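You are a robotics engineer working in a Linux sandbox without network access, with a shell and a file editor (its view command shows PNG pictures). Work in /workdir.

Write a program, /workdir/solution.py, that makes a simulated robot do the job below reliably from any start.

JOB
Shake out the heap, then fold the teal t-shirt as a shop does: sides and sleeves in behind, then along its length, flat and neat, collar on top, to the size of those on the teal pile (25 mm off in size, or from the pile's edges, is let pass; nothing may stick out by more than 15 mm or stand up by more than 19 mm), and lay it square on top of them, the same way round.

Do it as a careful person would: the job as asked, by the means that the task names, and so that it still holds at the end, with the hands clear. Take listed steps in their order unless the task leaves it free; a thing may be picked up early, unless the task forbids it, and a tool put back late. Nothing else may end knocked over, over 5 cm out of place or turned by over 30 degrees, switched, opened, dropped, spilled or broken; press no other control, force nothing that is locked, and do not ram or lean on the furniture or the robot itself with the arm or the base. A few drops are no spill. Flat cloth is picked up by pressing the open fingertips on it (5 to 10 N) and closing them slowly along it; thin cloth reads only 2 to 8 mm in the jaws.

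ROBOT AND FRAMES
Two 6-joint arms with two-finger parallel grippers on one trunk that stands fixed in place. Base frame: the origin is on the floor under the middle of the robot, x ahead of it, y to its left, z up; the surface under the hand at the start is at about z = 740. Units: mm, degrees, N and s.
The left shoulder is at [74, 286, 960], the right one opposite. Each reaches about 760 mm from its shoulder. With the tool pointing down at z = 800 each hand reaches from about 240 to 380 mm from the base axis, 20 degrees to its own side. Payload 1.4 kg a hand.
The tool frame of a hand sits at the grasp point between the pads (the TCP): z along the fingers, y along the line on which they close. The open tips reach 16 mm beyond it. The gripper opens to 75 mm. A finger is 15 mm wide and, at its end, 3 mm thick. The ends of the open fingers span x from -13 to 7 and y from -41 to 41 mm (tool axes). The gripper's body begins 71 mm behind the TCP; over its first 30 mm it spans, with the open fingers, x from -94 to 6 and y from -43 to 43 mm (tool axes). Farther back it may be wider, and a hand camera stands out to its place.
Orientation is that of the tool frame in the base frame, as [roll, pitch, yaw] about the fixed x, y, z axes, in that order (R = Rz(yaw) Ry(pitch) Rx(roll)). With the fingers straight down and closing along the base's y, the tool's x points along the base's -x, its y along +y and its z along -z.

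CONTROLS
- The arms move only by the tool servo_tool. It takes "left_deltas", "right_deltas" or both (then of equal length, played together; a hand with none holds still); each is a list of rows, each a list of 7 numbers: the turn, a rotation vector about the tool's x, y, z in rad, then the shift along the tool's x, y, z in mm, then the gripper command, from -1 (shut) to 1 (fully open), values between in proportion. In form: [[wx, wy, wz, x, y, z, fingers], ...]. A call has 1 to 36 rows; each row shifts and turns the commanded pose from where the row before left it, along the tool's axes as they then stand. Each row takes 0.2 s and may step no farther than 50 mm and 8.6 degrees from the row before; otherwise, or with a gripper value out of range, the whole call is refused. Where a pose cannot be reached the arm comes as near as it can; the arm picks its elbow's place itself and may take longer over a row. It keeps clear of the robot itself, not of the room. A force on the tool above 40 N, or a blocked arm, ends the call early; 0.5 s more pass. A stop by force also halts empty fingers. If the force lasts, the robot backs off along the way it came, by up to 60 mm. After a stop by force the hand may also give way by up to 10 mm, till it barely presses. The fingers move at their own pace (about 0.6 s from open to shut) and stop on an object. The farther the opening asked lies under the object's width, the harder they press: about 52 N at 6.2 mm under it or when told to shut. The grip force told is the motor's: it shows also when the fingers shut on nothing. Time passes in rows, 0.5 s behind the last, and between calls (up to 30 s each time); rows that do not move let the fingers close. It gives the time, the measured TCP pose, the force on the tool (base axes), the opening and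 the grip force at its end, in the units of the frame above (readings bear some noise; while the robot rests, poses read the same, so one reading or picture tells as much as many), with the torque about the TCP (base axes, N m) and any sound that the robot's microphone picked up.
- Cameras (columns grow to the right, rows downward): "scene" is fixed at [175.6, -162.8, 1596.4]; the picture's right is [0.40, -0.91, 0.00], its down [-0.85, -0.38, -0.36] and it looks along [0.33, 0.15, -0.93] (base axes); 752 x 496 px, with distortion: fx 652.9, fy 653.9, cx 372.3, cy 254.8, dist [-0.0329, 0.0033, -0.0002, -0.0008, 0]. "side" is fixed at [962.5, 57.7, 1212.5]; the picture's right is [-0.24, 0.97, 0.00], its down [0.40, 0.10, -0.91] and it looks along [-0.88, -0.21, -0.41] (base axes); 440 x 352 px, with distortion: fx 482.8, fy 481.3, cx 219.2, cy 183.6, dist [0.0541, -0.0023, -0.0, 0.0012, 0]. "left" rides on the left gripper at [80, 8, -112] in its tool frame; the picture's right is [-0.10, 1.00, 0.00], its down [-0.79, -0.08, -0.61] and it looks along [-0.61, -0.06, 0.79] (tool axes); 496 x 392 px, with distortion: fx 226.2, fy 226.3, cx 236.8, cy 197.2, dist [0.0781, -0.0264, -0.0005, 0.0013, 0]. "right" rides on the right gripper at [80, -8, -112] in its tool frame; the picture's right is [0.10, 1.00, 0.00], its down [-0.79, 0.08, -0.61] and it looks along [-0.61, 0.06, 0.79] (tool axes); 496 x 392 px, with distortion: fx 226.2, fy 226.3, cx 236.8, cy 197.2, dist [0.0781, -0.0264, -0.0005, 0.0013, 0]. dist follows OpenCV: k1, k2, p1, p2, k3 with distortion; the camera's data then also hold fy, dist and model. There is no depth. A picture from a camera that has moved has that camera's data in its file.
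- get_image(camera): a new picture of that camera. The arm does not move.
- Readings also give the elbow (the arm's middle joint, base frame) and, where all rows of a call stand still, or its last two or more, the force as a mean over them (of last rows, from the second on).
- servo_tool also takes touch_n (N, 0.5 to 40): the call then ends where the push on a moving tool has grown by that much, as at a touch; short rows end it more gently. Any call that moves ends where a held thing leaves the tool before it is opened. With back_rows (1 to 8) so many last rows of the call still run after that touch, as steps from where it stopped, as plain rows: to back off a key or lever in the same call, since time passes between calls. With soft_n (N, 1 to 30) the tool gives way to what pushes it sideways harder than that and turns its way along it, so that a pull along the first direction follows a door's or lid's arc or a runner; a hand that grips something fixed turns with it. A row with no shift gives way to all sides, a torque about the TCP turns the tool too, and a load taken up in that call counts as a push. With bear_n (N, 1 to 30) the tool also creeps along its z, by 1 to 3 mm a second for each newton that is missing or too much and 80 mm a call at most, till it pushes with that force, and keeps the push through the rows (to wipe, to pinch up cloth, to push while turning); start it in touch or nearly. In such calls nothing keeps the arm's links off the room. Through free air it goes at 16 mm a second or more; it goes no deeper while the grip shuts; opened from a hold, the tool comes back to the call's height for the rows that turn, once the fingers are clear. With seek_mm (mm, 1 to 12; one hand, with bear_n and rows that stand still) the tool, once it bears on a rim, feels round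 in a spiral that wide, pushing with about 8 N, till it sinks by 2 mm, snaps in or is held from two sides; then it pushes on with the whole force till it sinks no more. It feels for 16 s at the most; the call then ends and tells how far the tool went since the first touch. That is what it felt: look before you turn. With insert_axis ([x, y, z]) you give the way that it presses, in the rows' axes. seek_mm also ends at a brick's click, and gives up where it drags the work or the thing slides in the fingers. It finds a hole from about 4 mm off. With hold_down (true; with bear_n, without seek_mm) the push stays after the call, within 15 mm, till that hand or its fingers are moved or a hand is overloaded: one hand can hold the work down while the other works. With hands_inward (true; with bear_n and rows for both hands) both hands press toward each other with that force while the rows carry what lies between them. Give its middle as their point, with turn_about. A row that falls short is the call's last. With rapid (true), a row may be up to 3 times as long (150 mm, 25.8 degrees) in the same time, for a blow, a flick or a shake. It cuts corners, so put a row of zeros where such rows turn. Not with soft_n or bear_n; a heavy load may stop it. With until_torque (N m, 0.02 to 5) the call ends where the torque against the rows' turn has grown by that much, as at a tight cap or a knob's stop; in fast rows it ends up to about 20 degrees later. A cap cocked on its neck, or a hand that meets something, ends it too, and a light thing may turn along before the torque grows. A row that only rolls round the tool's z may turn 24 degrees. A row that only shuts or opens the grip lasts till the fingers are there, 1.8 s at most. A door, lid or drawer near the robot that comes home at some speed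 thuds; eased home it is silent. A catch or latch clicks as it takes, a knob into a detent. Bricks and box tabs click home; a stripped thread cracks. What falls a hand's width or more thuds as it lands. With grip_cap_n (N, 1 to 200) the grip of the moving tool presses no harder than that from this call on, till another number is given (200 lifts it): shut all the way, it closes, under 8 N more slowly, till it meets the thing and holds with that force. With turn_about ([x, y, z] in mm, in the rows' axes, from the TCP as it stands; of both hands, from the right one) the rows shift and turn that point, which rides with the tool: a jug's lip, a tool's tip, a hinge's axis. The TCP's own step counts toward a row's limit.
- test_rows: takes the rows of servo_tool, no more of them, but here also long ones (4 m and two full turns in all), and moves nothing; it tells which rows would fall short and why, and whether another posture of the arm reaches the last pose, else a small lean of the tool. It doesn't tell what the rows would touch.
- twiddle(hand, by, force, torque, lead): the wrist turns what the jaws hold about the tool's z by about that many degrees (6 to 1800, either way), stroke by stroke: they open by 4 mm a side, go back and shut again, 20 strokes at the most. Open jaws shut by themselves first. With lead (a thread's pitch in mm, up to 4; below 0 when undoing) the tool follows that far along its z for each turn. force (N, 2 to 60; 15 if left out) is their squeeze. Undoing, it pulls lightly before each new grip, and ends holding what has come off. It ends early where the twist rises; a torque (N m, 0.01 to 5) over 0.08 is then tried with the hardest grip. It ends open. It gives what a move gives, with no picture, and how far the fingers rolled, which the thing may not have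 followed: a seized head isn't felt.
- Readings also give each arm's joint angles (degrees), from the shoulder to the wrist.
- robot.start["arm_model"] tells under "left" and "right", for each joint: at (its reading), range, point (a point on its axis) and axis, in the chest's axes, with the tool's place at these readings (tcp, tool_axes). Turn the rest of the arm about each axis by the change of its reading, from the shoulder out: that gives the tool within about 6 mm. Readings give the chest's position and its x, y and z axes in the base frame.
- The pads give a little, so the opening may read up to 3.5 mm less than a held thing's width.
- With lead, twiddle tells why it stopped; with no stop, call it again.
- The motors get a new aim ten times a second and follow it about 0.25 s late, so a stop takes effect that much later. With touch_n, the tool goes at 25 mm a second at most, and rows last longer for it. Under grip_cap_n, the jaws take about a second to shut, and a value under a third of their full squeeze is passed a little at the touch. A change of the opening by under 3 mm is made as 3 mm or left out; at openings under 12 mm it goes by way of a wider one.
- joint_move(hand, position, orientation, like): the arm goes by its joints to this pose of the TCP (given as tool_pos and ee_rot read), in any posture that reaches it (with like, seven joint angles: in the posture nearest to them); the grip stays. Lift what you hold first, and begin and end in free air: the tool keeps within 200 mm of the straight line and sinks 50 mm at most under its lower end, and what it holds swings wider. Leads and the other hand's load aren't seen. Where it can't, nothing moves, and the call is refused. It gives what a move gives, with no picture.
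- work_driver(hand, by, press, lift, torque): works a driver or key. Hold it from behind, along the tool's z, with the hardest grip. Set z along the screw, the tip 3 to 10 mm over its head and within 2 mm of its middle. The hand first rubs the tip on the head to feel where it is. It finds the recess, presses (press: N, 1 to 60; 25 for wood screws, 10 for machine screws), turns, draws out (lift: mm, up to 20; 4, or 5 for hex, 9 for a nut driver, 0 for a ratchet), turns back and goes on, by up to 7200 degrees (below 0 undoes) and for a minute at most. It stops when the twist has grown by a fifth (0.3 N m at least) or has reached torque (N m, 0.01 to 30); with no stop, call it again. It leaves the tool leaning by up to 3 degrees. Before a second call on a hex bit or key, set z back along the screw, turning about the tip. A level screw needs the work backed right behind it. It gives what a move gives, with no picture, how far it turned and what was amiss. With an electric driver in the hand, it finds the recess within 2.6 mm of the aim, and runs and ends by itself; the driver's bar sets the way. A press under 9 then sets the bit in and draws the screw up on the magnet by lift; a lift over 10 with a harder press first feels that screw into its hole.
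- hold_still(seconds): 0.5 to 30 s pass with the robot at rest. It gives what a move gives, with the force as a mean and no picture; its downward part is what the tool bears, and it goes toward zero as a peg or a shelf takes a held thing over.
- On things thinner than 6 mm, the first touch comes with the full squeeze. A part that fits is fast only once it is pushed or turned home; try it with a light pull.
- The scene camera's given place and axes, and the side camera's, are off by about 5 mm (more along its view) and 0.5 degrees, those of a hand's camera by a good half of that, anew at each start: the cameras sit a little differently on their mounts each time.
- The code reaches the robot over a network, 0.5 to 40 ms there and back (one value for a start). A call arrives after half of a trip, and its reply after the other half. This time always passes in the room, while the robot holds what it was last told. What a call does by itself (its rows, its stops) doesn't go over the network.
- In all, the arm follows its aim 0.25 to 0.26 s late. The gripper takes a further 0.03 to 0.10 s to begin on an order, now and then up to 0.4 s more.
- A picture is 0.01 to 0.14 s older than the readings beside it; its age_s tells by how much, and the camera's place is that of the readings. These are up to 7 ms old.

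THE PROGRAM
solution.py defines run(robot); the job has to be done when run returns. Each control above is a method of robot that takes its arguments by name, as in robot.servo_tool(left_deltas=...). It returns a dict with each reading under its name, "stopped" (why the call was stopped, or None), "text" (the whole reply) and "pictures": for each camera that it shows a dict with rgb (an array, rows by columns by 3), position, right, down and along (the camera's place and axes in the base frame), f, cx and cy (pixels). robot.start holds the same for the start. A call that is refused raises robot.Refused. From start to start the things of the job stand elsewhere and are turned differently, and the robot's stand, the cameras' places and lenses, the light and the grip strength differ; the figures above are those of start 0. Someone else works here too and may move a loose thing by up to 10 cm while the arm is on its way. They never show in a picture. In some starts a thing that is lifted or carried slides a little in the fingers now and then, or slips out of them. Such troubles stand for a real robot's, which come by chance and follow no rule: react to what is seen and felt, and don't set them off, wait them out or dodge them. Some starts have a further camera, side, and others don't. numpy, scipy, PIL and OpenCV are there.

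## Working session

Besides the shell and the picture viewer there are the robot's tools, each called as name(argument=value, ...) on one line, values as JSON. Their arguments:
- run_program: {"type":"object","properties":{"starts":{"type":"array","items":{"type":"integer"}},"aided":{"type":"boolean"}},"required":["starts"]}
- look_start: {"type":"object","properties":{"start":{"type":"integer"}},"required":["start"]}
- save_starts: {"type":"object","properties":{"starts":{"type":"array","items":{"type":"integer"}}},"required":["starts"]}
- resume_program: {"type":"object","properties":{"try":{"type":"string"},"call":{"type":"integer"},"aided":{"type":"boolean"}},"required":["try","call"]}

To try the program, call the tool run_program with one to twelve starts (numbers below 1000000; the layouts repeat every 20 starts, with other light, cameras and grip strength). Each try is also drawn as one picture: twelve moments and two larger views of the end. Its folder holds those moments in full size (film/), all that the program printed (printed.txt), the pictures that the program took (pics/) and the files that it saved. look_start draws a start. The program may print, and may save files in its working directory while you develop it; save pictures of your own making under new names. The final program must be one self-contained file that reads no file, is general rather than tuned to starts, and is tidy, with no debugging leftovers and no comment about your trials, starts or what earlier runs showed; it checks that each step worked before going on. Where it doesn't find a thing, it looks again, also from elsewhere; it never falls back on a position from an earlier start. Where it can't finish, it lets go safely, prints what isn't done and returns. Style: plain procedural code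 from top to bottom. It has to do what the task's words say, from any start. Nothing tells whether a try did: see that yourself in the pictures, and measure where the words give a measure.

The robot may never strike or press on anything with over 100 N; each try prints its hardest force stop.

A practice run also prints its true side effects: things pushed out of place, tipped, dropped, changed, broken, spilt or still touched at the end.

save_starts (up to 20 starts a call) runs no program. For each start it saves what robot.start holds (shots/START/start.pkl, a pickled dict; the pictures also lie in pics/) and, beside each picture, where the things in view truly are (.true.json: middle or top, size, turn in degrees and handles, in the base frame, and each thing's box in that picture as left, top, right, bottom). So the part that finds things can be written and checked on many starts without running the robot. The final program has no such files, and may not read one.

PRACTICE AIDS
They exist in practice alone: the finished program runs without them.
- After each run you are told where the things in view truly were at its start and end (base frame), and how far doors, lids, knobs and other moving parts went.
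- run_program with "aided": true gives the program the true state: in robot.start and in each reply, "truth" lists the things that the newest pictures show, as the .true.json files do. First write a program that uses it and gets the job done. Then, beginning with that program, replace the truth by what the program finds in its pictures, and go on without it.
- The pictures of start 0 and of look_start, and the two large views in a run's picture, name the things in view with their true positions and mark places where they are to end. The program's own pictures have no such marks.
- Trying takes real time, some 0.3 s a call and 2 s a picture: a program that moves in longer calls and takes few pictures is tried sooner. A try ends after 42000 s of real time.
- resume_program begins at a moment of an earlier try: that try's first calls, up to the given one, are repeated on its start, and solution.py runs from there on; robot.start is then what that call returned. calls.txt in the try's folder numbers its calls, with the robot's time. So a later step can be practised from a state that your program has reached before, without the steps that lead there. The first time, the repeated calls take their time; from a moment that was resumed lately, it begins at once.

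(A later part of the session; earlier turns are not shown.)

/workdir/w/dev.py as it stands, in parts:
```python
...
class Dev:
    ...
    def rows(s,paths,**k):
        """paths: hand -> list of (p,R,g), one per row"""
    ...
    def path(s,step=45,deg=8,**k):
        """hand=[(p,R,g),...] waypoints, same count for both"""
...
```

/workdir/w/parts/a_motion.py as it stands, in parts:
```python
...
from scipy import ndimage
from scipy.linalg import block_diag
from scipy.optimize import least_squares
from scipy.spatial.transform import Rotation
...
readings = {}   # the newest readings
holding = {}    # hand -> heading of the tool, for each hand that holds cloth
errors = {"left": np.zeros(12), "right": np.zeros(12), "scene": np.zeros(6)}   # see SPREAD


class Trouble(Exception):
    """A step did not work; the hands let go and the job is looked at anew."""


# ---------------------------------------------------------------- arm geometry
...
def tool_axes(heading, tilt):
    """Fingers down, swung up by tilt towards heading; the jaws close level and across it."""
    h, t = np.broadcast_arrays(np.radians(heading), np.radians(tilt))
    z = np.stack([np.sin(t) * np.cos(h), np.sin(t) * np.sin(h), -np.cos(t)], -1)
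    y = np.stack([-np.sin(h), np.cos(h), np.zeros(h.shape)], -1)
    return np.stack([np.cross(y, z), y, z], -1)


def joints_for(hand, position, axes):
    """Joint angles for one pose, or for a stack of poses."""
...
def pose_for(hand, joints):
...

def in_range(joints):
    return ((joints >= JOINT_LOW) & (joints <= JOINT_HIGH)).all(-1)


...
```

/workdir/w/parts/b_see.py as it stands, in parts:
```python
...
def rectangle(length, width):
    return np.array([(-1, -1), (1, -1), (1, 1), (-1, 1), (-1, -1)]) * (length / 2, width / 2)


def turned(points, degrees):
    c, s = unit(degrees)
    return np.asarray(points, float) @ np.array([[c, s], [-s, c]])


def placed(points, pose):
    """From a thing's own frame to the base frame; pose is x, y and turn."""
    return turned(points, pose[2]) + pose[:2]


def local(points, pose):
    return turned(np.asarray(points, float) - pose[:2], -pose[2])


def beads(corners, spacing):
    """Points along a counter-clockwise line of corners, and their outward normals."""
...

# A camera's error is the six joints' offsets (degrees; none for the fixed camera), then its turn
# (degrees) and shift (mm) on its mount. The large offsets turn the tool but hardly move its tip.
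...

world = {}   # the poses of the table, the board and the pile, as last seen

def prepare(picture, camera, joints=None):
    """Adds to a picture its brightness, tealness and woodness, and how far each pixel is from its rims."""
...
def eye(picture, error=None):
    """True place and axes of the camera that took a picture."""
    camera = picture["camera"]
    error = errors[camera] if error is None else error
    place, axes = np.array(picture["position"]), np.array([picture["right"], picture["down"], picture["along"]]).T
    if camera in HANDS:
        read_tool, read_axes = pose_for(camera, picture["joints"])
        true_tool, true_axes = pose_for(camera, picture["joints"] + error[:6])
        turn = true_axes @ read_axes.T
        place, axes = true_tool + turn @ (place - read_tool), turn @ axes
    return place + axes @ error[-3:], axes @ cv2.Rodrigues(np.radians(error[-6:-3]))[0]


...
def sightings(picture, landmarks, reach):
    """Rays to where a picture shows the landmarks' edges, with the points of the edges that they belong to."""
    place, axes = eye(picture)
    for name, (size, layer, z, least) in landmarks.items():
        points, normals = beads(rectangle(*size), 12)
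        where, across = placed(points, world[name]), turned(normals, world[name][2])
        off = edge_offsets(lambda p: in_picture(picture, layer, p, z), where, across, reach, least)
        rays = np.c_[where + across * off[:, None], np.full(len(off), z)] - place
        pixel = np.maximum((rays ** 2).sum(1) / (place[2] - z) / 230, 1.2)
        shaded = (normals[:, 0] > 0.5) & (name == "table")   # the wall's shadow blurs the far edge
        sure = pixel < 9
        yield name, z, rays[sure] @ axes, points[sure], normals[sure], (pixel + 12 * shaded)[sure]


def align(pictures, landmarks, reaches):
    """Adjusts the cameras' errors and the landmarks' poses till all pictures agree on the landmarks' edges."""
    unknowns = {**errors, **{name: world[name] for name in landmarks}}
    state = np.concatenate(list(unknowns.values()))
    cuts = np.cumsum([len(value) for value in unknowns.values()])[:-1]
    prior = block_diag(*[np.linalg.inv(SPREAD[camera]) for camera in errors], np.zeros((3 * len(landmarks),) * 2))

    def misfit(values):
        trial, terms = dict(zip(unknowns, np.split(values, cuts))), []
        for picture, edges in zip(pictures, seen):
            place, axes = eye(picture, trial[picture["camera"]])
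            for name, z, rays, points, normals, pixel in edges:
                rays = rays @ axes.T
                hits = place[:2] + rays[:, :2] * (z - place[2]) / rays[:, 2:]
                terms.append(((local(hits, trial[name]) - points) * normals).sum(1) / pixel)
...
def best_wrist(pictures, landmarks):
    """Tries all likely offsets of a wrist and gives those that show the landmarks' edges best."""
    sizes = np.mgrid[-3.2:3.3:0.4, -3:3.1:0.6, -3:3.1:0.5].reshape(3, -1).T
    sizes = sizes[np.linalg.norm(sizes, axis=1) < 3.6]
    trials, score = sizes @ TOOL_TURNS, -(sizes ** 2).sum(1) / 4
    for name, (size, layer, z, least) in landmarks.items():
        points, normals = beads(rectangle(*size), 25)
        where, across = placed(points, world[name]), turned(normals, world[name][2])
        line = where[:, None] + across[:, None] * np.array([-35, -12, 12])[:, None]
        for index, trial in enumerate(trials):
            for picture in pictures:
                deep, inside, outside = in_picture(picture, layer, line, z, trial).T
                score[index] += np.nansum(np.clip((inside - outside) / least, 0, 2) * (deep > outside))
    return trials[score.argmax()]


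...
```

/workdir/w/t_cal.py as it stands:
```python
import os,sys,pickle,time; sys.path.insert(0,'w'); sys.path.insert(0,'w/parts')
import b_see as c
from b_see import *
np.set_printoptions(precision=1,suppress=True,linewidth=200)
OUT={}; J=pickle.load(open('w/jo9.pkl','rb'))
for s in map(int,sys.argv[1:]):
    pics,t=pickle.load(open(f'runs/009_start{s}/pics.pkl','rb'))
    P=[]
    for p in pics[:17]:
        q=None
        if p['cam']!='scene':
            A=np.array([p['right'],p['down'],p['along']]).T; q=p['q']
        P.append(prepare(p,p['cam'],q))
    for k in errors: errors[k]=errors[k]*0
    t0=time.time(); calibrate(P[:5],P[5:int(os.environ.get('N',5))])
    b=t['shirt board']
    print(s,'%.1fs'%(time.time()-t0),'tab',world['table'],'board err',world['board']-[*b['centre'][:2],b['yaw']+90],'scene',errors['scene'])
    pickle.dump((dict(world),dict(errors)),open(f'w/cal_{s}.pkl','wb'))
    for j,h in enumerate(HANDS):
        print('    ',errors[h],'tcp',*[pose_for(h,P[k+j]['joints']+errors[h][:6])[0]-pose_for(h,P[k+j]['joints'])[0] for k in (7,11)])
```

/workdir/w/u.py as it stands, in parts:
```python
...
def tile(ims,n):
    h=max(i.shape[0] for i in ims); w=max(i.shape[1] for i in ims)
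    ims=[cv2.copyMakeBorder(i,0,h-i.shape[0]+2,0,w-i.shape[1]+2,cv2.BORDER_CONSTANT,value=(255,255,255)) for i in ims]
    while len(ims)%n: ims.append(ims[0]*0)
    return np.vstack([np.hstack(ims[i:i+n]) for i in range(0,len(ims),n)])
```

run_program(starts=[27,22,38,32], aided=true)

```text
start 27: the program ran to its end; ended at 47 s after 60 calls; force stops 0; side effects: none; picture: runs/010_start27/film.png
truly, at the start (base frame, mm): teal t-shirt middle [453.0, -151.0, 784.0], its own corners (two of the hem, then the upper outer ends) [[442.0, -245.0, 744.0], [436.0, -137.0, 742.0], [560.0, -254.0, 752.0], [381.0, -207.0, 741.0]], the middle of its top edge [505.0, -50.0, 745.0], 12% lying open; folded teal t-shirt middle [326.0, -578.0, 777.0], turned -88.0 degrees; folded teal t-shirt middle [333.0, -583.0, 758.0], turned -90.0 degrees; shirt board middle [335.0, -582.0, 744.0], turned -89.0 degrees
truly, at the end (base frame, mm): teal t-shirt middle [453.0, -151.0, 784.0], its own corners (two of the hem, then the upper outer ends) [[442.0, -245.0, 744.0], [436.0, -137.0, 742.0], [560.0, -254.0, 752.0], [381.0, -207.0, 741.0]], the middle of its top edge [505.0, -50.0, 745.0], 12% lying open; folded teal t-shirt middle [326.0, -578.0, 777.0], turned -88.0 degrees; folded teal t-shirt middle [333.0, -583.0, 758.0], turned -90.0 degrees; shirt board middle [335.0, -582.0, 744.0], turned -89.0 degrees

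start 22: the program ran to its end; ended at 45 s after 60 calls; force stops 0; side effects: none; picture: runs/010_start22/film.png
truly, at the start (base frame, mm): teal t-shirt middle [505.0, -103.0, 784.0], its own corners (two of the hem, then the upper outer ends) [[503.0, -9.0, 744.0], [523.0, -115.0, 742.0], [385.0, -15.0, 752.0], [569.0, -38.0, 741.0]], the middle of its top edge [466.0, -210.0, 745.0], 12% lying open; smoked cupboard door middle [-58.0, 462.0, 1228.0], turned to 0.0 degrees (shut 0.0, open 110.0)
truly, at the end (base frame, mm): teal t-shirt middle [505.0, -103.0, 784.0], its own corners (two of the hem, then the upper outer ends) [[503.0, -9.0, 744.0], [523.0, -115.0, 742.0], [385.0, -15.0, 752.0], [569.0, -38.0, 741.0]], the middle of its top edge [466.0, -210.0, 745.0], 12% lying open; folded teal t-shirt middle [384.0, -535.0, 777.0], turned -85.0 degrees; folded teal t-shirt middle [390.0, -540.0, 758.0], turned -87.0 degrees; shirt board middle [392.0, -538.0, 744.0], turned -86.0 degrees
truly, parts that move: smoked cupboard door turns from 0 (shut) to 110 (open) degrees: 0 at the start, 0 to 0 on the way, 0 at the end

start 38: the program ran to its end; ended at 48 s after 60 calls; force stops 0; side effects: none; picture: runs/010_start38/film.png
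truly, at the start (base frame, mm): teal t-shirt middle [512.0, 26.0, 784.0], its own corners (two of the hem, then the upper outer ends) [[488.0, 117.0, 744.0], [533.0, 19.0, 742.0], [375.0, 83.0, 752.0], [559.0, 105.0, 741.0]], the middle of its top edge [501.0, -87.0, 745.0], 12% lying open; folded teal t-shirt middle [504.0, -418.0, 777.0], turned -70.0 degrees; folded teal t-shirt middle [511.0, -421.0, 758.0], turned -72.0 degrees; shirt board middle [513.0, -420.0, 744.0], turned -71.0 degrees
truly, at the end (base frame, mm): teal t-shirt middle [512.0, 26.0, 784.0], its own corners (two of the hem, then the upper outer ends) [[488.0, 117.0, 744.0], [533.0, 19.0, 742.0], [375.0, 83.0, 752.0], [559.0, 105.0, 741.0]], the middle of its top edge [501.0, -87.0, 745.0], 12% lying open; folded teal t-shirt middle [504.0, -418.0, 777.0], turned -70.0 degrees; folded teal t-shirt middle [511.0, -421.0, 758.0], turned -72.0 degrees; shirt board middle [513.0, -420.0, 744.0], turned -71.0 degrees

start 32: the program ran to its end; ended at 46 s after 60 calls; force stops 0; side effects: none; picture: runs/010_start32/film.png
truly, at the start (base frame, mm): teal t-shirt middle [468.0, 49.0, 784.0], its own corners (two of the hem, then the upper outer ends) [[500.0, -40.0, 744.0], [448.0, 55.0, 742.0], [610.0, 3.0, 752.0], [428.0, -33.0, 741.0]], the middle of its top edge [472.0, 163.0, 745.0], 12% lying open
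truly, at the end (base frame, mm): teal t-shirt middle [468.0, 49.0, 784.0], its own corners (two of the hem, then the upper outer ends) [[500.0, -40.0, 744.0], [448.0, 55.0, 742.0], [610.0, 3.0, 752.0], [428.0, -33.0, 741.0]], the middle of its top edge [472.0, 163.0, 745.0], 12% lying open; folded teal t-shirt middle [536.0, -378.0, 777.0], turned -75.0 degrees
```

```bash
cd /workdir; cat > w/t_jo6.py <<'E'
import sys,pickle,time; sys.path.insert(0,'w'); sys.path.insert(0,'w/parts')
import b_see as c
from b_see import *
from u import tile
np.set_printoptions(precision=1,suppress=True,linewidth=200)
def jac(h,q):
    q=np.array(q,float); p0,R0=pose_for(h,q); cols=[]
    for d in np.eye(6)*.01:
        p,R=pose_for(h,q+d); cols.append(np.r_[np.degrees(Rotation.from_matrix(R@R0.T).as_rotvec()),p-p0]/.01)
    return np.array(cols).T,R0
def eye6(p,e):
    R=cv2.Rodrigues(np.radians(e[:3]))[0]
    return p['tcp']+e[3:]+R@(p['position']-p['tcp']),R@np.array([p['right'],p['down'],p['along']]).T
eye0=c.eye; OUT={}
for s in (27,22,38,32):
    pics,q0,am=pickle.load(open(f'runs/010_start{s}/pics.pkl','rb')); W,E=pickle.load(open(f'w/cal_{s}.pkl','rb'))
    b=pics[-1]['b']; B0=np.array([*b['centre'][:2],b['yaw']+90]); world['board']=B0; rows=[]; ims=[]
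    print(s,b.get('size'),q0['right'])
    c.eye=lambda p,e=None: eye6(p,p['e'])
    for p in pics:
        for k in ('position','right','down','along'): p[k]=np.array(p[k],float)
        p=prepare(p,'right',p['q']); B,R0=jac('right',p['q']); p['e']=B@E['right'][:6]; p['e'][3:]=0; e0=p['e'].copy()
        for reach in (25,15,8,5,4):
            nm,z,rays,pts,nr,pix=next(c.sightings(p,{'board':((390,320),'wood',745,.35)},reach))
            def f(e):
                place,axes=eye6(p,e); r=rays@axes.T; face=(turned(nr,B0[2])*(place[:2]-placed(pts,B0))).sum(1)>0
                zz=np.where(face,740,748)[:,None]; hit=place[:2]+r[:,:2]*(zz-place[2])/r[:,2:]
                return np.r_[(((local(hit,B0)-pts)*nr).sum(1)-.3*pix)/pix,(e-e0)/[5,5,5,60,60,60]]
            r=least_squares(f,p['e'],loss='cauchy',f_scale=max(.5,reach/8)); p['e']=r.x
        sd=np.sqrt(np.diag(np.linalg.inv(r.jac.T@r.jac)))*.6
        rows.append((p['q'],p['e'],r.jac,B,R0,p['tcp']))
        if s==27: print(p['q'].round(),p['tcp'].round(),'e',p['e'],'sd',sd[3:],len(pts))
        im=p['rgb'][...,::-1].copy(); ims.append(cv2.resize(im,(248,196)))
    OUT[s]=rows,q0
    if s==27: cv2.imwrite('w/v.png',tile(ims,7))
pickle.dump(OUT,open('w/jo10.pkl','wb'))
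E
python3 w/t_jo6.py
```

```text
27 [320.0, 390.0, 8.0] [4.4, -2.1, 0.0, 103.0, 78.6, 89.6, 4.4]
[  48.   55.   64.   76.  -44. -106.] [468. -65. 887.] e [-6.6  4.7  4.5 12.2  0.2 -0. ] sd [ 9.3 36.  36. ] 20
[ -28.   16.   81.   73.  -17. -105.] [ 363. -568. 1026.] e [1.2 5.2 4.2 5.9 9.8 3. ] sd [3.4 4.1 1.2] 54
[   0.   18.   87.   69.  -32. -104.] [ 448. -419. 1017.] e [-1.9  7.   4.1 13.8  9.1 -3. ] sd [14.6  9.6 36.4] 38
[-26.   9.  95.  58. -11. -99.] [ 381. -539. 1007.] e [ 0.1  6.4  4.  11.4  8.6  0.8] sd [17.5 16.4 32.4] 38
[  1. -30. 120.  60. -26. -94.] [ 302. -405. 1076.] e [-3.8  6.4  3.  10.6  6.6 -0.2] sd [20.2  3.8  7.3] 41
[  2.  30.  49.  76. -36. -92.] [ 522. -417. 1121.] e [-3.4  6.9  3.2  9.3 11.9  4.3] sd [18.7 15.1 14.6] 51
[-25.   4. 109.  47. -40. -71.] [ 306. -566. 1009.] e [1.5 6.8 3.2 9.5 7.  4.5] sd [3.  5.8 1.7] 41
[-27. -21. 135.  34.  -6.  45.] [ 316. -416.  942.] e [-0.8  6.7  3.4 -0.   0.  -0. ] sd [36. 36. 36.] 0
[-43.   8.  86.  72. -12.  50.] [ 308. -527. 1019.] e [2.2 6.1 4.5 3.2 0.1 2. ] sd [23.6 36.  32.1] 15
[-19.   1. 108.  62.   1.  52.] [ 349. -358.  958.] e [ 0.2  5.   4.2 -8.9 -1.4 -3.6] sd [20.8 17.4 31.7] 16
[-15.  10. 114.  43. -32.  57.] [ 368. -435.  905.] e [-0.4  7.3  3.3  4.2  5.1 -2.1] sd [24.6 15.  25.9] 9
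[-42.  21. 102.  60.  15.  63.] [ 352. -452.  903.] e [ 1.1  3.9  4.7  2.9 15.7  2.4] sd [13.6  2.2  2.4] 51
[-15.  25.  69.  78. -16.  64.] [ 438. -413.  996.] e [-0.9  5.9  4.4 -1.2  8.5 -5.7] sd [15.7 16.1 34. ] 18
[-24.  -0. 117.  46. -35.  73.] [ 332. -487.  941.] e [0.7 8.  3.6 1.5 0.  1.2] sd [25.1 36.  29.6] 1
[ -5. -17. 135.  36. -25.  74.] [ 338. -358.  930.] e [-2.4  6.6  2.6 -0.1  4.4 -5.9] sd [36.  24.8 29.9] 8
[ -1.   2. 104.  57. -30.  80.] [ 402. -347.  985.] e [ -3.5   5.3   3.2  -5.6   0.5 -11.3] sd [22.9 23.6 29.6] 21
[ 10.  45.  62.  71. -36.  84.] [ 525. -286.  901.] e [-3.1  7.3  4.4 -0.6 -0.  -2.6] sd [10.7 36.  35.5] 24
[ -1.  -9. 101.  73.  -6.  85.] [ 345. -276. 1045.] e [-2.5  4.6  3.8 -8.9  4.3  7. ] sd [21.1 13.4  7.8] 26
[  1.  14. 114.  44. -43.  87.] [ 405. -377.  892.] e [-2.1  7.   2.7  0.  -1.  -5.3] sd [36.  26.7 26. ] 11
[  2.  19.  62.  76. -10.  87.] [ 492. -268. 1082.] e [-4.1  4.7  3.5 -8.1  8.5 -1.6] sd [11.2  2.6 25.7] 43
[  7.  25.  99.  73. -33.  87.] [ 361. -317.  888.] e [-1.5  5.9  3.1 -4.  -3.8  6.2] sd [27.2 25.2 23. ] 11
[ -5.  -2.  99.  70. -36.  91.] [ 372. -385. 1029.] e [-2.   7.8  3.9  2.1 -1.4 -0.1] sd [18.3 31.4 24.9] 19
[ 21.  32.  83.  71. -41.  96.] [ 444. -231.  909.] e [-4.1  6.8  4.3  5.9  0.1  2.7] sd [21.3 36.  31.7] 9
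[ 12.  -6.  86.  63. -29. 102.] [ 432. -265. 1145.] e [-5.   6.4  3.   0.5  0.  -4.4] sd [20.7 36.  35.7] 26
[-14. -18.  93.  80. -12. 102.] [ 326. -360. 1121.] e [-2.3  6.1  3.7 -6.6 16.   2. ] sd [17.5 13.   3.1] 29
[ 37.  -3.  79.  75. -27. 103.] [ 362. -108. 1133.] e [-7.   3.5  3.6  0.5  1.9 -1.3] sd [24.  27.3 27.8] 3
[ 29.  -9. 121.  46. -36. 103.] [ 376. -192.  974.] e [-6.3  5.3  3.4  0.3  0.   0.3] sd [28.5 36.  31.1] 1
[  8.  13. 111.  67. -36. 109.] [ 348. -321.  896.] e [-1.7  6.   3.4 -5.2 -0.8  3. ] sd [25.3 24.9 20. ] 13
22 [320.0, 390.0, 8.0] [49.7, 28.9, 0.0, 64.3, 85.2, 90.2, 49.5]
38 [320.0, 390.0, 8.0] [-0.3, 26.8, 0.0, 93.5, 59.4, 89.9, -0.3]
32 [320.0, 390.0, 8.0] [41.5, 12.4, 0.0, 80.9, 87.4, 90.3, 41.4]
```

```bash
cd /workdir; cat > w/t_jo7.py <<'E'
import sys,pickle,time; sys.path.insert(0,'w'); sys.path.insert(0,'w/parts')
from b_see import *
np.set_printoptions(precision=1,suppress=True,linewidth=200)
OUT=pickle.load(open('w/jo10.pkl','rb'))
def jac(h,q):
    q=np.array(q,float); p0,R0=pose_for(h,q); cols=[]
    for d in np.eye(6)*.01:
        p,R=pose_for(h,q+d); cols.append(np.r_[np.degrees(Rotation.from_matrix(R@R0.T).as_rotvec()),p-p0]/.01)
    return np.array(cols).T
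def Z(B): B=B.copy(); B[3:]=0; return B
def sag(q,B):
    l,e,p=np.sin(np.radians([q[1],q[1]+q[2]-13.76,q[1]+q[2]+q[3]]))
    return np.c_[B[:,1]*(l+.7*e+.3*p),B[:,2]*(e+.4*p-1),B[:,3]*p]
K=lambda R:np.kron(np.eye(2),R)
M={'joint':(lambda q,B,R:np.c_[B,K(R)],[3,3,3,5,5,5,.4,.4,.4,3,3,3]),
'joint+free mount':(lambda q,B,R:np.c_[B,K(R)],[3,3,3,5,5,5,3,3,3,10,10,10]),
'joint+sag':(lambda q,B,R:np.c_[B,K(R),sag(q,B)],[3,3,3,5,5,5,.4,.4,.4,3,3,3,1,1,1]),
'rot':(lambda q,B,R:np.c_[Z(B)[:,[0,3,4,5]],K(R)],[3,5,5,5,.4,.4,.4,3,3,3]),
'rot+free':(lambda q,B,R:np.c_[Z(B)[:,[0,3,4,5]],K(R),np.eye(6)[:,3:]],[3,5,5,5,3,3,3,10,10,10,10,10,10]),
}
for s,(rows,q0) in OUT.items():
    q=np.delete(q0['right'],2); print(s,'start',q)
    for m,(bs,sig) in M.items():
        sig=np.array(sig,float); A=[];b=[]
        for q,e,J,B,R,t in rows:
            J=J[:-6]
            if len(J)<12: continue
            U,S,V=np.linalg.svd(J,full_matrices=False); L=(1/np.sqrt(1/S[:5]**2*.36+np.array([.15,.15,.3,1,1])**2))[:,None]*V[:5] if 0 else (S[:,None]*V)/np.sqrt(1+len(J)/10)/.5
            A.append(L@bs(q,B,R)); b.append(L@e)
        A=np.vstack(A); b=np.concatenate(b)
        r=least_squares(lambda x:np.r_[A@x-b,x/sig],np.zeros(len(sig)),loss='soft_l1')
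        sd=np.sqrt(np.diag(np.linalg.inv(r.jac.T@r.jac)))
        print('  ',m,'%.0f'%r.cost,len(b)//6,r.x)
        if m=='joint': print('      sd',sd,'tcp err',*[jac('right',joints_for('right',np.array(p,float),tool_axes(0,t)))[3:]@r.x[:6] for p,t in (((350,-300,1000),0),((350,-300,760),0),((500,-300,760),0),((700,-300,760),45))])
E
python3 w/t_jo7.py
```

```text
27 start [  4.4  -2.1 103.   78.6  89.6   4.4]
   joint 129 19 [ 1.7  0.8 -2.   4.6 -1.5 -3.5  0.4 -0.5 -0.   2.5  1.3 -0.7]
      sd [0.2 0.6 0.8 0.5 0.2 0.4 0.2 0.2 0.4 1.  1.5 1.4] tcp err [-11.2   1.5   7.2] [-7.2  1.5  4.4] [-10.5   6.    4.5] [-8.7 12.  -6.7]
   joint+free mount 127 19 [ 1.7  0.6 -1.7  4.4 -1.6 -2.5  0.6 -0.7 -1.   3.1  1.8 -1.3]
   joint+sag 119 19 [ 2.   1.3 -1.9  4.4 -1.8 -3.4  0.1 -0.3 -0.   1.7 -0.2 -0.8 -0.6  0.4  0.4]
   rot 156 19 [ 2.6  5.  -1.1 -2.4 -0.1 -0.6 -0.   1.8 -6.1 -6.1]
   rot+free 96 19 [ 1.2  6.  -1.7 -2.7 -0.  -0.6 -0.9  2.5 -7.2  1.3  9.4  8.5  7.8]
22 start [49.7 28.9 64.3 85.2 90.2 49.5]
   joint 144 19 [ 1.   0.9 -1.3  3.9 -0.1 -0.5  0.5 -1.  -0.   3.8  5.9  3.6]
      sd [0.2 0.6 0.6 0.4 0.2 0.4 0.2 0.2 0.4 1.1 1.4 1.2] tcp err [-10.6   4.4   3.3] [-9.8  4.4  1.5] [-11.9   7.    0.5] [-10.1  10.5 -11. ]
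   joint+free mount 139 19 [ 1.   1.  -1.5  4.  -0.1 -0.1  0.7 -1.2 -0.4  4.8  6.9  4.1]
   joint+sag 132 19 [ 1.4  1.1 -1.5  3.8 -0.5 -0.3 -0.1 -0.9 -0.   3.2  1.7  7.1 -0.2  1.2  0.8]
   rot 183 19 [ 1.3  5.1  0.7  0.   0.  -1.6  0.   5.8  1.6  4.9]
   rot+free 94 19 [ 0.2  5.7 -0.7 -0.7  0.2 -0.3 -0.2  0.6 -0.2  5.  10.2  9.7 -0.8]
38 start [-0.3 26.8 93.5 59.4 89.9 -0.3]
   joint 122 17 [-0.2  1.8 -4.3  7.  -0.1  5.  -0.8  0.2  0.  -6.9 -0.3 17.7]
      sd [0.1 0.3 0.3 0.2 0.2 0.4 0.2 0.1 0.4 0.7 1.  0.9] tcp err [-11.8   2.8  12.3] [-4.   2.8  6.4] [-10.9   2.4   6.2] [-9.   1.9 -8.8]
   joint+free mount 115 17 [-0.2  1.7 -4.2  7.  -0.   3.8 -0.9  0.3  1.2 -7.2  0.1 18.1]
   joint+sag 114 17 [-0.1  3.1 -4.8  6.9 -0.1  5.3 -0.3  0.1 -0.  -6.6  2.1 17.2 -1.   0.7  0.3]
   rot 119 17 [-0.   6.  -0.6  5.1 -0.6 -0.4  0.  -2.2  2.4 12.7]
   rot+free 88 17 [-0.1  6.8 -0.3  4.  -0.8 -0.8  1.2  0.8  2.7 13.6  3.6 -1.1  5.4]
32 start [41.5 12.4 80.9 87.4 90.3 41.4]
   joint 87 22 [ -0.3  -1.3   3.4  -5.    0.6   2.    0.2  -0.1   0.    2.1  -1.  -11.8]
      sd [0.1 0.5 0.7 0.4 0.1 0.4 0.2 0.2 0.4 1.3 1.2 1.4] tcp err [ 7.6  1.6 -9.8] [ 1.   1.6 -5.3] [ 6.4  0.8 -5.4] [ 5.1 -0.3  4.6]
   joint+free mount 84 22 [ -0.3  -1.2   3.3  -5.    0.6   1.4   0.2  -0.1   0.6   2.5  -0.6 -12.3]
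   joint+sag 85 22 [ -0.4  -1.5   3.4  -5.    0.7   1.9   0.2  -0.    0.    1.9  -0.6 -12.8   0.3  -0.7  -0.1]
   rot 99 22 [ -0.1  -3.9   0.4   2.2   0.2  -0.    0.    0.7   0.6 -10.1]
   rot+free 64 22 [-0.2 -4.8  0.8  1.5  0.5 -0.1  0.5 -0.1  3.9 -7.5 -7.6 -1.1 -1.8]
```

```bash
cd /workdir; python3 - <<'E'
s=open('w/t_jo7.py').read()
a=s.index("M={"); b=s.index("for s,(rows")
s=s[:a]+'''I=np.eye(6)[:,3:]
M={'joint':(lambda q,B,R:np.c_[B,K(R),I],[3,3,3,5,5,5,.4,.4,.4,3,3,3,20,20,20]),
'joint+free':(lambda q,B,R:np.c_[B,K(R),I],[3,3,3,5,5,5,.4,.4,.4,20,20,20,20,20,20]),
'joint+free+sag':(lambda q,B,R:np.c_[B,K(R),I,sag(q,B)],[3,3,3,5,5,5,.4,.4,.4,20,20,20,20,20,20,1,1,1]),
'rot+free':(lambda q,B,R:np.c_[Z(B)[:,[0,3,4,5]],K(R),I],[3,5,5,5,.4,.4,.4,10,10,10,10,10,10]),
}
'''+s[b:]
s=s.replace("[3:]@r.x[:6] for","[3:]@r.x[:6]+r.x[12:15] for")
open('w/t_jo8.py','w').write(s)
E
python3 w/t_jo8.py
```

```text
27 start [  4.4  -2.1 103.   78.6  89.6   4.4]
   joint 36 19 [ 0.7  0.4 -0.4  4.5 -2.  -4.2  0.  -0.4 -0.   2.4 -1.7 -7.8 19.7  5.1 -2. ]
      sd [0.1 0.5 0.4 0.3 0.1 0.4 0.1 0.2 0.4 1.  0.9 1.1 1.  1.1 1.7] tcp err [ 2.7 -0.3  1. ] [ 2.4 -0.3  0.4] [ 1.7  1.5 -0.3] [  4.5   3.9 -14.9]
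   joint+free 34 19 [ 0.7  0.4 -0.4  4.5 -2.  -4.2  0.  -0.4 -0.   2.5 -1.8 -8.1 19.7  5.1 -2.2]
   joint+free+sag 31 19 [ 0.8 -0.7  0.   4.6 -2.  -4.1  0.1 -0.4 -0.   2.1 -1.6 -8.7 21.9  4.1 -5.5  0.5  0.1 -0. ]
   rot+free 97 19 [ 1.2  6.  -1.7 -3.6 -0.  -0.5 -0.   1.9 -7.   1.1  9.4  8.8  7.6]
22 start [49.7 28.9 64.3 85.2 90.2 49.5]
   joint 35 19 [ 0.   1.  -1.6  5.1 -0.6 -1.2 -0.1 -0.3 -0.   1.7  1.  -2.3 18.1  5.3 -6.6]
      sd [0.1 0.4 0.4 0.3 0.1 0.4 0.2 0.1 0.4 0.8 1.  0.8 1.  1.  2.1] tcp err [ 3.4  2.8 -1.8] [ 4.7  2.8 -3.9] [ 2.2  2.8 -4.9] [  4.7   2.8 -19.7]
   joint+free 35 19 [ 0.   1.1 -1.6  5.1 -0.6 -1.2 -0.1 -0.3 -0.   1.9  1.1 -2.4 18.2  5.3 -6.5]
   joint+free+sag 32 19 [-0.   0.6 -1.2  4.6 -0.6 -1.2 -0.  -0.3 -0.   1.9  1.1 -2.1 17.7  5.7 -4.8  0.4  0.3  0.4]
   rot+free 95 19 [ 0.1  5.7 -0.7 -1.   0.2 -0.3 -0.   0.4 -0.6  4.9 10.3  9.7 -0.8]
38 start [-0.3 26.8 93.5 59.4 89.9 -0.3]
   joint 27 17 [ 0.5  0.4 -0.4  5.5 -0.7  5.8 -0.4 -0.3  0.  -1.4  0.2 -1.  21.8 -5.8 -1.9]
      sd [0.1 0.3 0.4 0.3 0.1 0.4 0.1 0.1 0.4 0.6 0.6 1.1 1.1 0.8 1.8] tcp err [ 0.5 -0.7  1.7] [ 0.  -0.7  1.2] [-0.6  0.6  0.4] [  2.9   2.3 -17.5]
   joint+free 26 17 [ 0.5  0.4 -0.4  5.5 -0.7  5.8 -0.3 -0.3  0.  -1.4  0.3 -1.2 21.9 -5.8 -2.1]
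   joint+free+sag 26 17 [ 0.5  0.1 -0.3  5.6 -0.6  5.8 -0.3 -0.3  0.  -1.4  0.5 -1.6 22.3 -6.  -1.9  0.2  0.6 -0.3]
   rot+free 90 17 [-0.1  6.7 -0.3  5.2 -0.7 -0.7  0.   0.6  2.8 13.6  3.5 -1.1  5.4]
32 start [41.5 12.4 80.9 87.4 90.3 41.4]
   joint 25 22 [ -0.5   0.2  -0.3  -3.3   0.6   1.8   0.1  -0.    0.   -0.3   0.3  -1.6 -15.7   2.6   1. ]
      sd [0.1 0.5 0.6 0.6 0.1 0.4 0.1 0.2 0.4 1.1 1.  1.1 1.3 1.5 3.4] tcp err [-0.5  3.3 -1.4] [-0.2  3.3 -1.8] [-0.7  2.1 -1.9] [-3.2  0.5  9. ]
   joint+free 25 22 [ -0.5   0.2  -0.2  -3.4   0.6   1.8   0.1  -0.    0.   -0.3   0.3  -1.8 -15.6   2.6   1. ]
   joint+free+sag 24 22 [ -0.4   0.7  -0.8  -3.    0.5   1.8   0.2  -0.    0.   -0.2   0.5  -1.6 -15.8   2.7   1.   -0.2   0.3  -0.2]
   rot+free 64 22 [-0.2 -4.8  0.8  2.   0.4 -0.   0.  -0.4  3.4 -7.3 -7.6 -0.9 -1.7]
```

```bash
cd /workdir; python3 - <<'E'
s=open('w/parts/b_see.py').read()
old=s[s.index("# A camera's error is"):s.index("world = {}")]
s=s.replace(old,'''# How large each part of a camera's error is likely to be.
HAND_SPREAD = np.array([0.5, 0.5, 0.5, 3.5, 1.5, 3.5, 2.5, 2.5, 2.5, 0.3, 0.3, 0.3, 2, 2, 2.5])
SPREAD = {"left": HAND_SPREAD, "right": HAND_SPREAD, "scene": np.array([0.35, 0.35, 0.35, 3.5, 3.5, 3.5])}

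''')
s=s.replace('pose_for(camera, picture["joints"] + error[:6])','true_pose(camera, picture["joints"], error)')
s=s.replace('''    prior = block_diag(*[np.linalg.inv(SPREAD[camera]) for camera in errors], np.zeros((3 * len(landmarks),) * 2))
''','''    prior = np.diag(np.concatenate([SPREAD[camera] ** -2 for camera in errors] + [np.zeros(3 * len(landmarks))]))
''')
old=s[s.index("    sizes = np.mgrid"):s.index("    for name, (size, layer, z, least) in landmarks.items():\n        points, normals = beads(rectangle(*size), 25)")]
s=s.replace(old,'''    trials = np.mgrid[-9:9.1:1, -4:4.1:1, -10:10.1:1.25].reshape(3, -1).T @ np.eye(3, len(HAND_SPREAD), 3)
    oddness = ((trials / HAND_SPREAD) ** 2).sum(1)
    trials, score = trials[oddness < 10], -oddness[oddness < 10] / 4
''')
open('w/parts/b_see.py','w').write(s)
s=open('w/parts/a_motion.py').read()
s=s.replace("from scipy.linalg import block_diag\n","")
old=s[s.index('errors = {"left"'):s.index("\n\n\nclass Trouble")]
s=s.replace(old,'''# How things truly stand against their readings. For a hand: the six joints' offsets (degrees) and the
# arm's shift (mm); then, for every camera, its turn (degrees) and shift (mm) on its mount.
errors = {"left": np.zeros(15), "right": np.zeros(15), "scene": np.zeros(6)}''')
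s=s.replace("def in_range(",'''def arm_shift(hand, error):
    """The arms are set up so that the joints' offsets do not move a hand that points down straight ahead."""
    ahead = np.array([0, 20, 108, 52, 0, 0.0])
    return error[6:9] + pose_for(hand, ahead)[0] - pose_for(hand, ahead + error[:6])[0]


def true_pose(hand, joints, error=None):
    error = errors[hand] if error is None else error
    position, axes = pose_for(hand, joints + error[:6])
    return position + arm_shift(hand, error), axes


def true_joints(hand, position, axes):
    """The joint readings at which the tool truly has this pose."""
    return joints_for(hand, position - arm_shift(hand, errors[hand]), axes) - errors[hand][:6]


def in_range(''')
open('w/parts/a_motion.py','w').write(s)
s=open('w/t_cal.py').read()
s=s.replace("pose_for(h,P[k+j]['joints']+errors[h][:6])[0]","true_pose(h,P[k+j]['joints'])[0]")
open('w/t_cal.py','w').write(s)
E
python3 -c "
import sys; sys.path.insert(0,'w/parts')
from a_motion import *
print(pose_for('right',[0,20,108,52,0,0]))"
export OMP_NUM_THREADS=1; export N=17;  python3 w/t_cal.py 20 21 22 24 25 27 > w/o1 & python3 w/t_cal.py 29 32 33 34 38 39 > w/o2; wait; cat w/o1 w/o2 | cut -c1-150;  export N=5;  python3 w/t_cal.py 20 21 22 24 25 27 > w/o1 & python3 w/t_cal.py 29 32 33 34 38 39 > w/o2; wait; cat w/o1 w/o2 | cut -c1-64
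```

```text
(array([ 355.94896379, -300.        ,  864.29463608]), array([[-1.0000000e+00,  0.0000000e+00,  1.2246468e-16],
       [ 0.0000000e+00,  1.0000000e+00,  0.0000000e+00],
       [-1.8369702e-16,  0.0000000e+00, -1.0000000e+00]]))
20 11.6s tab [ 553.8 -421.7  -14.5] board err [-0.5 -0.2  0.4] scene [ 0.2  0.1  0.3  0.4 -2.6  1.3]
     [-0.1 -0.7 -0.2  0.8  0.1 -1.9 -1.3  0.3  2.  -0.2 -0.1 -0.  -0.7 -0.2 -1.1] tcp [-2.8  0.6  2.8] [-1.9  0.   4.1]
     [ 0.2  0.  -0.2 -0.5  0.8 -0.6  0.3  0.8  0.9  0.1 -0.1 -0.1  0.1  2.4 -3.8] tcp [-0.3  1.6  1.5] [-1.1  2.2  3.3]
21 10.5s tab [ 538.1 -379.5   -7.6] board err [-2.1 -0.1  0.3] scene [ 0.1  0.1  0.1 -0.1 -1.1  2.1]
     [-0.2  0.1 -0.2 -0.7  0.1 -1.3 -1.   0.4  1.1 -0.3  0.   0.1 -0.9  3.5 -1.5] tcp [-1.6 -0.4  1.7] [-2.2 -0.9  3.7]
     [-0.1 -0.  -0.   2.6  0.6 -0.6  0.6  0.2  0.4  0.1  0.2  0.   1.7  2.4  0.9] tcp [ 0.4 -1.4 -1.4] [ 2.5 -1.1 -8.2]
22 10.5s tab [ 561.9 -366.1   -4. ] board err [-0.8 -0.6  0.1] scene [ 0.2  0.1 -0.1  0.1 -2.  -0.3]
     [-0.2 -0.2  0.3  1.2  0.7  7.5  0.  -1.6 -1.2 -0.1  0.3  0.2  1.9  5.3  2.9] tcp [ 2.2 -1.6 -2.2] [ 1.4 -2.5 -5.3]
     [-0.  -0.1 -0.4  5.  -0.2 -1.2  0.2  0.7  1.1  0.1 -0.  -0.  -0.2  1.7 -0.8] tcp [-0.3 -1.8 -2. ] [  2.5  -0.7 -13.6]
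24 11.0s tab [ 534.5 -421.3  -11.8] board err [-2.3 -1.5 -0.2] scene [-0.3 -0.  -0.1 -0.2  1.  -0.2]
     [-0.2  0.3 -0.1  0.7  0.6 -2.6 -0.  -0.4  0.3 -0.1  0.1  0.1 -0.2  5.2  6.1] tcp [-0.5 -0.3 -0.5] [ 0.5 -1.6 -3.1]
     [-0.1 -0.4 -0.4  0.3  2.  -0.5  0.5  0.3 -2.3 -0.  -0.1 -0.1  1.   0.6 -1.3] tcp [-1.   0.3 -1.5] [-1.1 -0.   0.6]
25 10.2s tab [ 521.  -398.9   -9. ] board err [-3.7 -1.7 -0.7] scene [ 0.2  0.1  0.2  0.2 -1.  -0. ]
     [ 0.2 -0.4 -0.1  6.5 -1.3 -1.  -0.1 -0.6  3.2 -0.2  0.1  0.2 -0.8  2.   3.4] tcp [-1.7  3.5 -0.8] [  3.5   2.8 -16.1]
     [ 0.2  0.1 -0.5 -1.2 -0.7  3.1 -0.2  0.3  0.5  0.1  0.2  0.2 -0.4  3.5 -1.3] tcp [-1.3  1.4  1.7] [-2.4  1.8  5.5]
27 11.1s tab [ 521.  -410.   -11.7] board err [-4.3  2.  -0.1] scene [-0.2  0.2  0.3  0.7  1.4 -0. ]
     [-0.6 -0.6  0.2  0.9  0.9  2.  -1.2  0.7  1.8 -0.3 -0.2 -0.1  0.2  5.  -0.7] tcp [-1.2  0.2  2.1] [-1.1 -2.4  2.1]
     [ 0.7 -0.2 -0.3  5.5 -2.2 -3.9  1.9 -1.   2.5 -0.1 -0.1 -0.  -2.3  3.6 -1.7] tcp [ 2.3 -2.6 -0.8] [  4.2   1.4 -13.6]
29 11.1s tab [ 533.3 -383.7   -7.4] board err [-2.2 -1.8 -0.5] scene [ 0.   0.1  0.2  0.7 -0.2  0.9]
     [ 0.1 -0.5 -0.1 -2.2 -1.1  0.7 -1.1 -0.6  1.3 -0.1  0.1 -0.   1.1  0.5 -3.1] tcp [-1.9 -1.8  3.9] [-4.1 -0.6 11.9]
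     [-0.2 -0.1 -0.6  2.3  1.   1.1  1.2  1.  -0.3 -0.1  0.   0.1 -0.4  3.6 -1.3] tcp [-0.2 -0.3 -1.3] [ 1.3 -0.5 -5.5]
32 10.0s tab [ 645.9 -154.1   14.2] board err [ 0.7 -2.1  0.2] scene [-0.7 -0.3  0.2 -1.3  4.5 -0.7]
     [ 0.4  0.3  0.2  3.3 -1.8 -1.2  0.4 -0.8  2.9  0.   0.1 -0.1  2.3  3.7  0. ] tcp [ 0.1  1.9 -0.4] [  3.5   2.5 -11.2]
     [-0.2  0.9 -0.  -3.6  0.3  2.1  1.2 -0.8 -1.4 -0.2  0.   0.1 -1.2  2.1 -1.4] tcp [ 1.6  0.8 -0.3] [-1.1 -0.8  5.2]
33 10.2s tab [ 644.2 -194.9    9.9] board err [-2.2  0.1 -0.1] scene [ 0.4  0.5 -0.   3.1 -2.3  0.9]
     [ 0.1 -0.1 -0.8 -0.  -1.2 -5.5 -0.7 -0.2 -0.8 -0.2 -0.2 -0.3  1.3  0.2 -3.4] tcp [-3.7 -0.3  0.3] [-3.3  0.2  3.1]
     [ 0.3  0.3 -0.   0.9 -1.5  0.  -1.2 -0.4 -1.  -0.5 -0.1  0.  -1.4  1.7 -5.4] tcp [-0.7 -0.3 -2.1] [-0.4  1.4 -5.7]
34 10.2s tab [ 648.7 -169.4   12.7] board err [-0.6  0.  -0.1] scene [-0.   0.3 -0.1  2.   0.2 -1. ]
     [-0.3  0.3 -0.4  0.2  1.1  2.9  1.1  0.4 -0.  -0.  -0.1 -0.1  1.3  3.  -2.4] tcp [ 1.8 -0.3 -0.1] [ 0.2 -1.3 -0.6]
     [ 0.4  0.6  0.2 -0.1 -1.1  3.5 -0.3  0.1  0.1 -0.4 -0.5 -0.  -3.2  2.8  0.7] tcp [-0.3  0.5 -0.9] [ 0.5  2.2 -3.6]
38 10.5s tab [ 632.  -215.1   10.3] board err [-0.8  0.6  0. ] scene [-0.2 -0.   0.  -1.3  1.8 -7.3]
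     [-0.3 -0.3 -0.2  0.1  1.2  2.5  0.3 -0.9 -1.2  0.2  0.   0.1 -2.   3.7 -1.5] tcp [ 0.6 -1.7 -0.5] [-0.7 -2.9  1.2]
     [ 0.   0.9 -0.6  5.7 -0.   5.5  2.   0.5  0.1 -0.1  0.1  0.2 -0.   3.5 -4.2] tcp [ 0.2 -2.7 -4.8] [  4.8  -1.2 -22.4]
39 9.9s tab [ 661.7 -171.9   12.2] board err [-1.1 -0.4  0.1] scene [-0.  -0.  -0.5  0.2  0.2  0.2]
     [-0.5  0.3 -0.4  1.3  1.9 -0.8  1.   0.3 -0.3 -0.  -0.   0.  -0.7  1.  -4.8] tcp [ 0.7 -0.2 -1.2] [ 0.8 -2.7 -4.5]
     [-0.   0.5  0.   2.6 -0.8  1.7 -0.9 -0.2  0.2 -0.3 -0.1 -0.  -0.4  1.8  0.5] tcp [-0.6 -1.8 -2.6] [  1.7  -1.2 -11.7]
20 8.4s tab [ 554.4 -423.   -14.6] board err [0.2 0.8 0.2] scene
     [-0.1 -0.1 -0.2  0.3  0.1 -1.7 -1.5  0.1  0.7  0.  -0.1 -0.
     [ 0.3 -0.   0.  -0.7  0.5 -0.4  0.2  0.8  1.7 -0.1 -0.   0.
21 8.4s tab [ 539.6 -382.8   -7.8] board err [-0.3 -1.2  0.2] sc
     [-0.1  0.1 -0.1 -1.  -0.3 -1.2 -0.7  1.  -0.1 -0.1 -0.   0.
     [ 0.2  0.1  0.   2.9  0.2 -0.2 -0.1 -0.3 -0.3  0.  -0.  -0.
22 8.5s tab [ 549.4 -372.7   -3.8] board err [ -3.9 -10.3   1.3]
     [-0.5 -0.1 -0.3  2.2 -1.2  5.3 -2.3 -1.  -1.5  0.1 -0.1  0.
     [-0.4 -0.   0.   4.3 -1.2 -2.7  0.7  1.1  2.9 -0.1  0.  -0.
24 8.4s tab [ 535.8 -423.8  -12. ] board err [-2.  -2.5 -0.7] sc
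     [ 0.   0.2  0.1  0.1  0.3 -2.  -0.3  0.1 -3.6  0.   0.2  0.
     [ 0.2 -0.2 -0.2  0.2  1.6  0.4  0.4 -0.  -0.8  0.  -0.1 -0.
25 8.2s tab [ 524.2 -399.2   -9. ] board err [-1.8 -2.5 -0.8] sc
     [ 0.1  0.1  0.1  5.7 -1.2 -0.8 -0.3  0.2 -0.1 -0.1 -0.  -0.
     [ 0.4 -0.3 -0.1 -0.9 -0.9  3.7 -0.5 -0.5  1.   0.   0.  -0.
27 8.2s tab [ 521.7 -416.4  -12. ] board err [-5.6 -1.  -0.3] sc
     [-0.2 -0.1 -0.1  0.3  0.3  2.5 -1.3  1.9 -0.7 -0.   0.   0.
     [ 0.7 -0.1  0.2  5.2 -1.9 -3.2  1.6 -1.8  2.5  0.1  0.  -0.
29 8.4s tab [ 536.8 -385.    -7.5] board err [-0.4 -2.9 -0.6] sc
     [ 0.2 -0.1 -0.1 -2.9 -1.2  1.1 -0.6  0.   1.9  0.1  0.1 -0.
     [ 0.3 -0.2 -0.1  2.1  0.8  2.   0.1  0.5  0.7 -0.1 -0.1 -0.
32 8.4s tab [ 648.3 -148.8   14.1] board err [ 3.3 -1.5 -0. ] sc
     [ 0.2  0.8  0.1  2.8 -1.3 -0.9 -1.  -2.9  1.7  0.2 -0.  -0.
     [-0.1 -0.1  0.2 -3.   0.5  2.4  1.7  1.1  0.1  0.  -0.1  0.
33 8.3s tab [ 645.7 -194.3    9.8] board err [-2.4 -1.2 -0.5] sc
     [ 0.2 -0.1 -0.3 -0.6 -1.  -5.1 -2.2 -1.3  1.8 -0.2 -0.2 -0.
     [-0.  -0.1 -0.   1.1 -0.8  0.1 -0.2  0.5  1.6 -0.1  0.   0.
34 8.5s tab [ 650.3 -170.8   12.3] board err [-0.8 -2.6 -0.6] sc
     [-0.   0.3 -0.  -0.5  1.1  3.5 -1.3 -0.7  0.9 -0.  -0.  -0.
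     [-0.  -0.1  0.2 -0.  -0.3  3.6  1.4  1.5 -0.5  0.  -0.1  0.
38 8.2s tab [ 637.7 -214.6   10. ] board err [ 2.4  0.1 -0.3] sc
     [-0.1 -0.1 -0.1 -0.6  1.4  3.6 -1.1 -1.2 -1.3  0.2 -0.   0.
     [ 0.2 -0.   0.3  5.8 -0.1  6.2  2.   1.   1.2 -0.  -0.1  0.
39 8.3s tab [ 664.4 -174.6   11.9] board err [-0.8 -2.9 -0.3] sc
     [-0.2  0.  -0.   0.7  1.8  0.1 -0.8  0.2  1.6 -0.   0.1  0.
     [-0.2 -0.1  0.1  2.8 -0.4  1.7 -0.1  0.3 -0.5  0.   0.   0.
```

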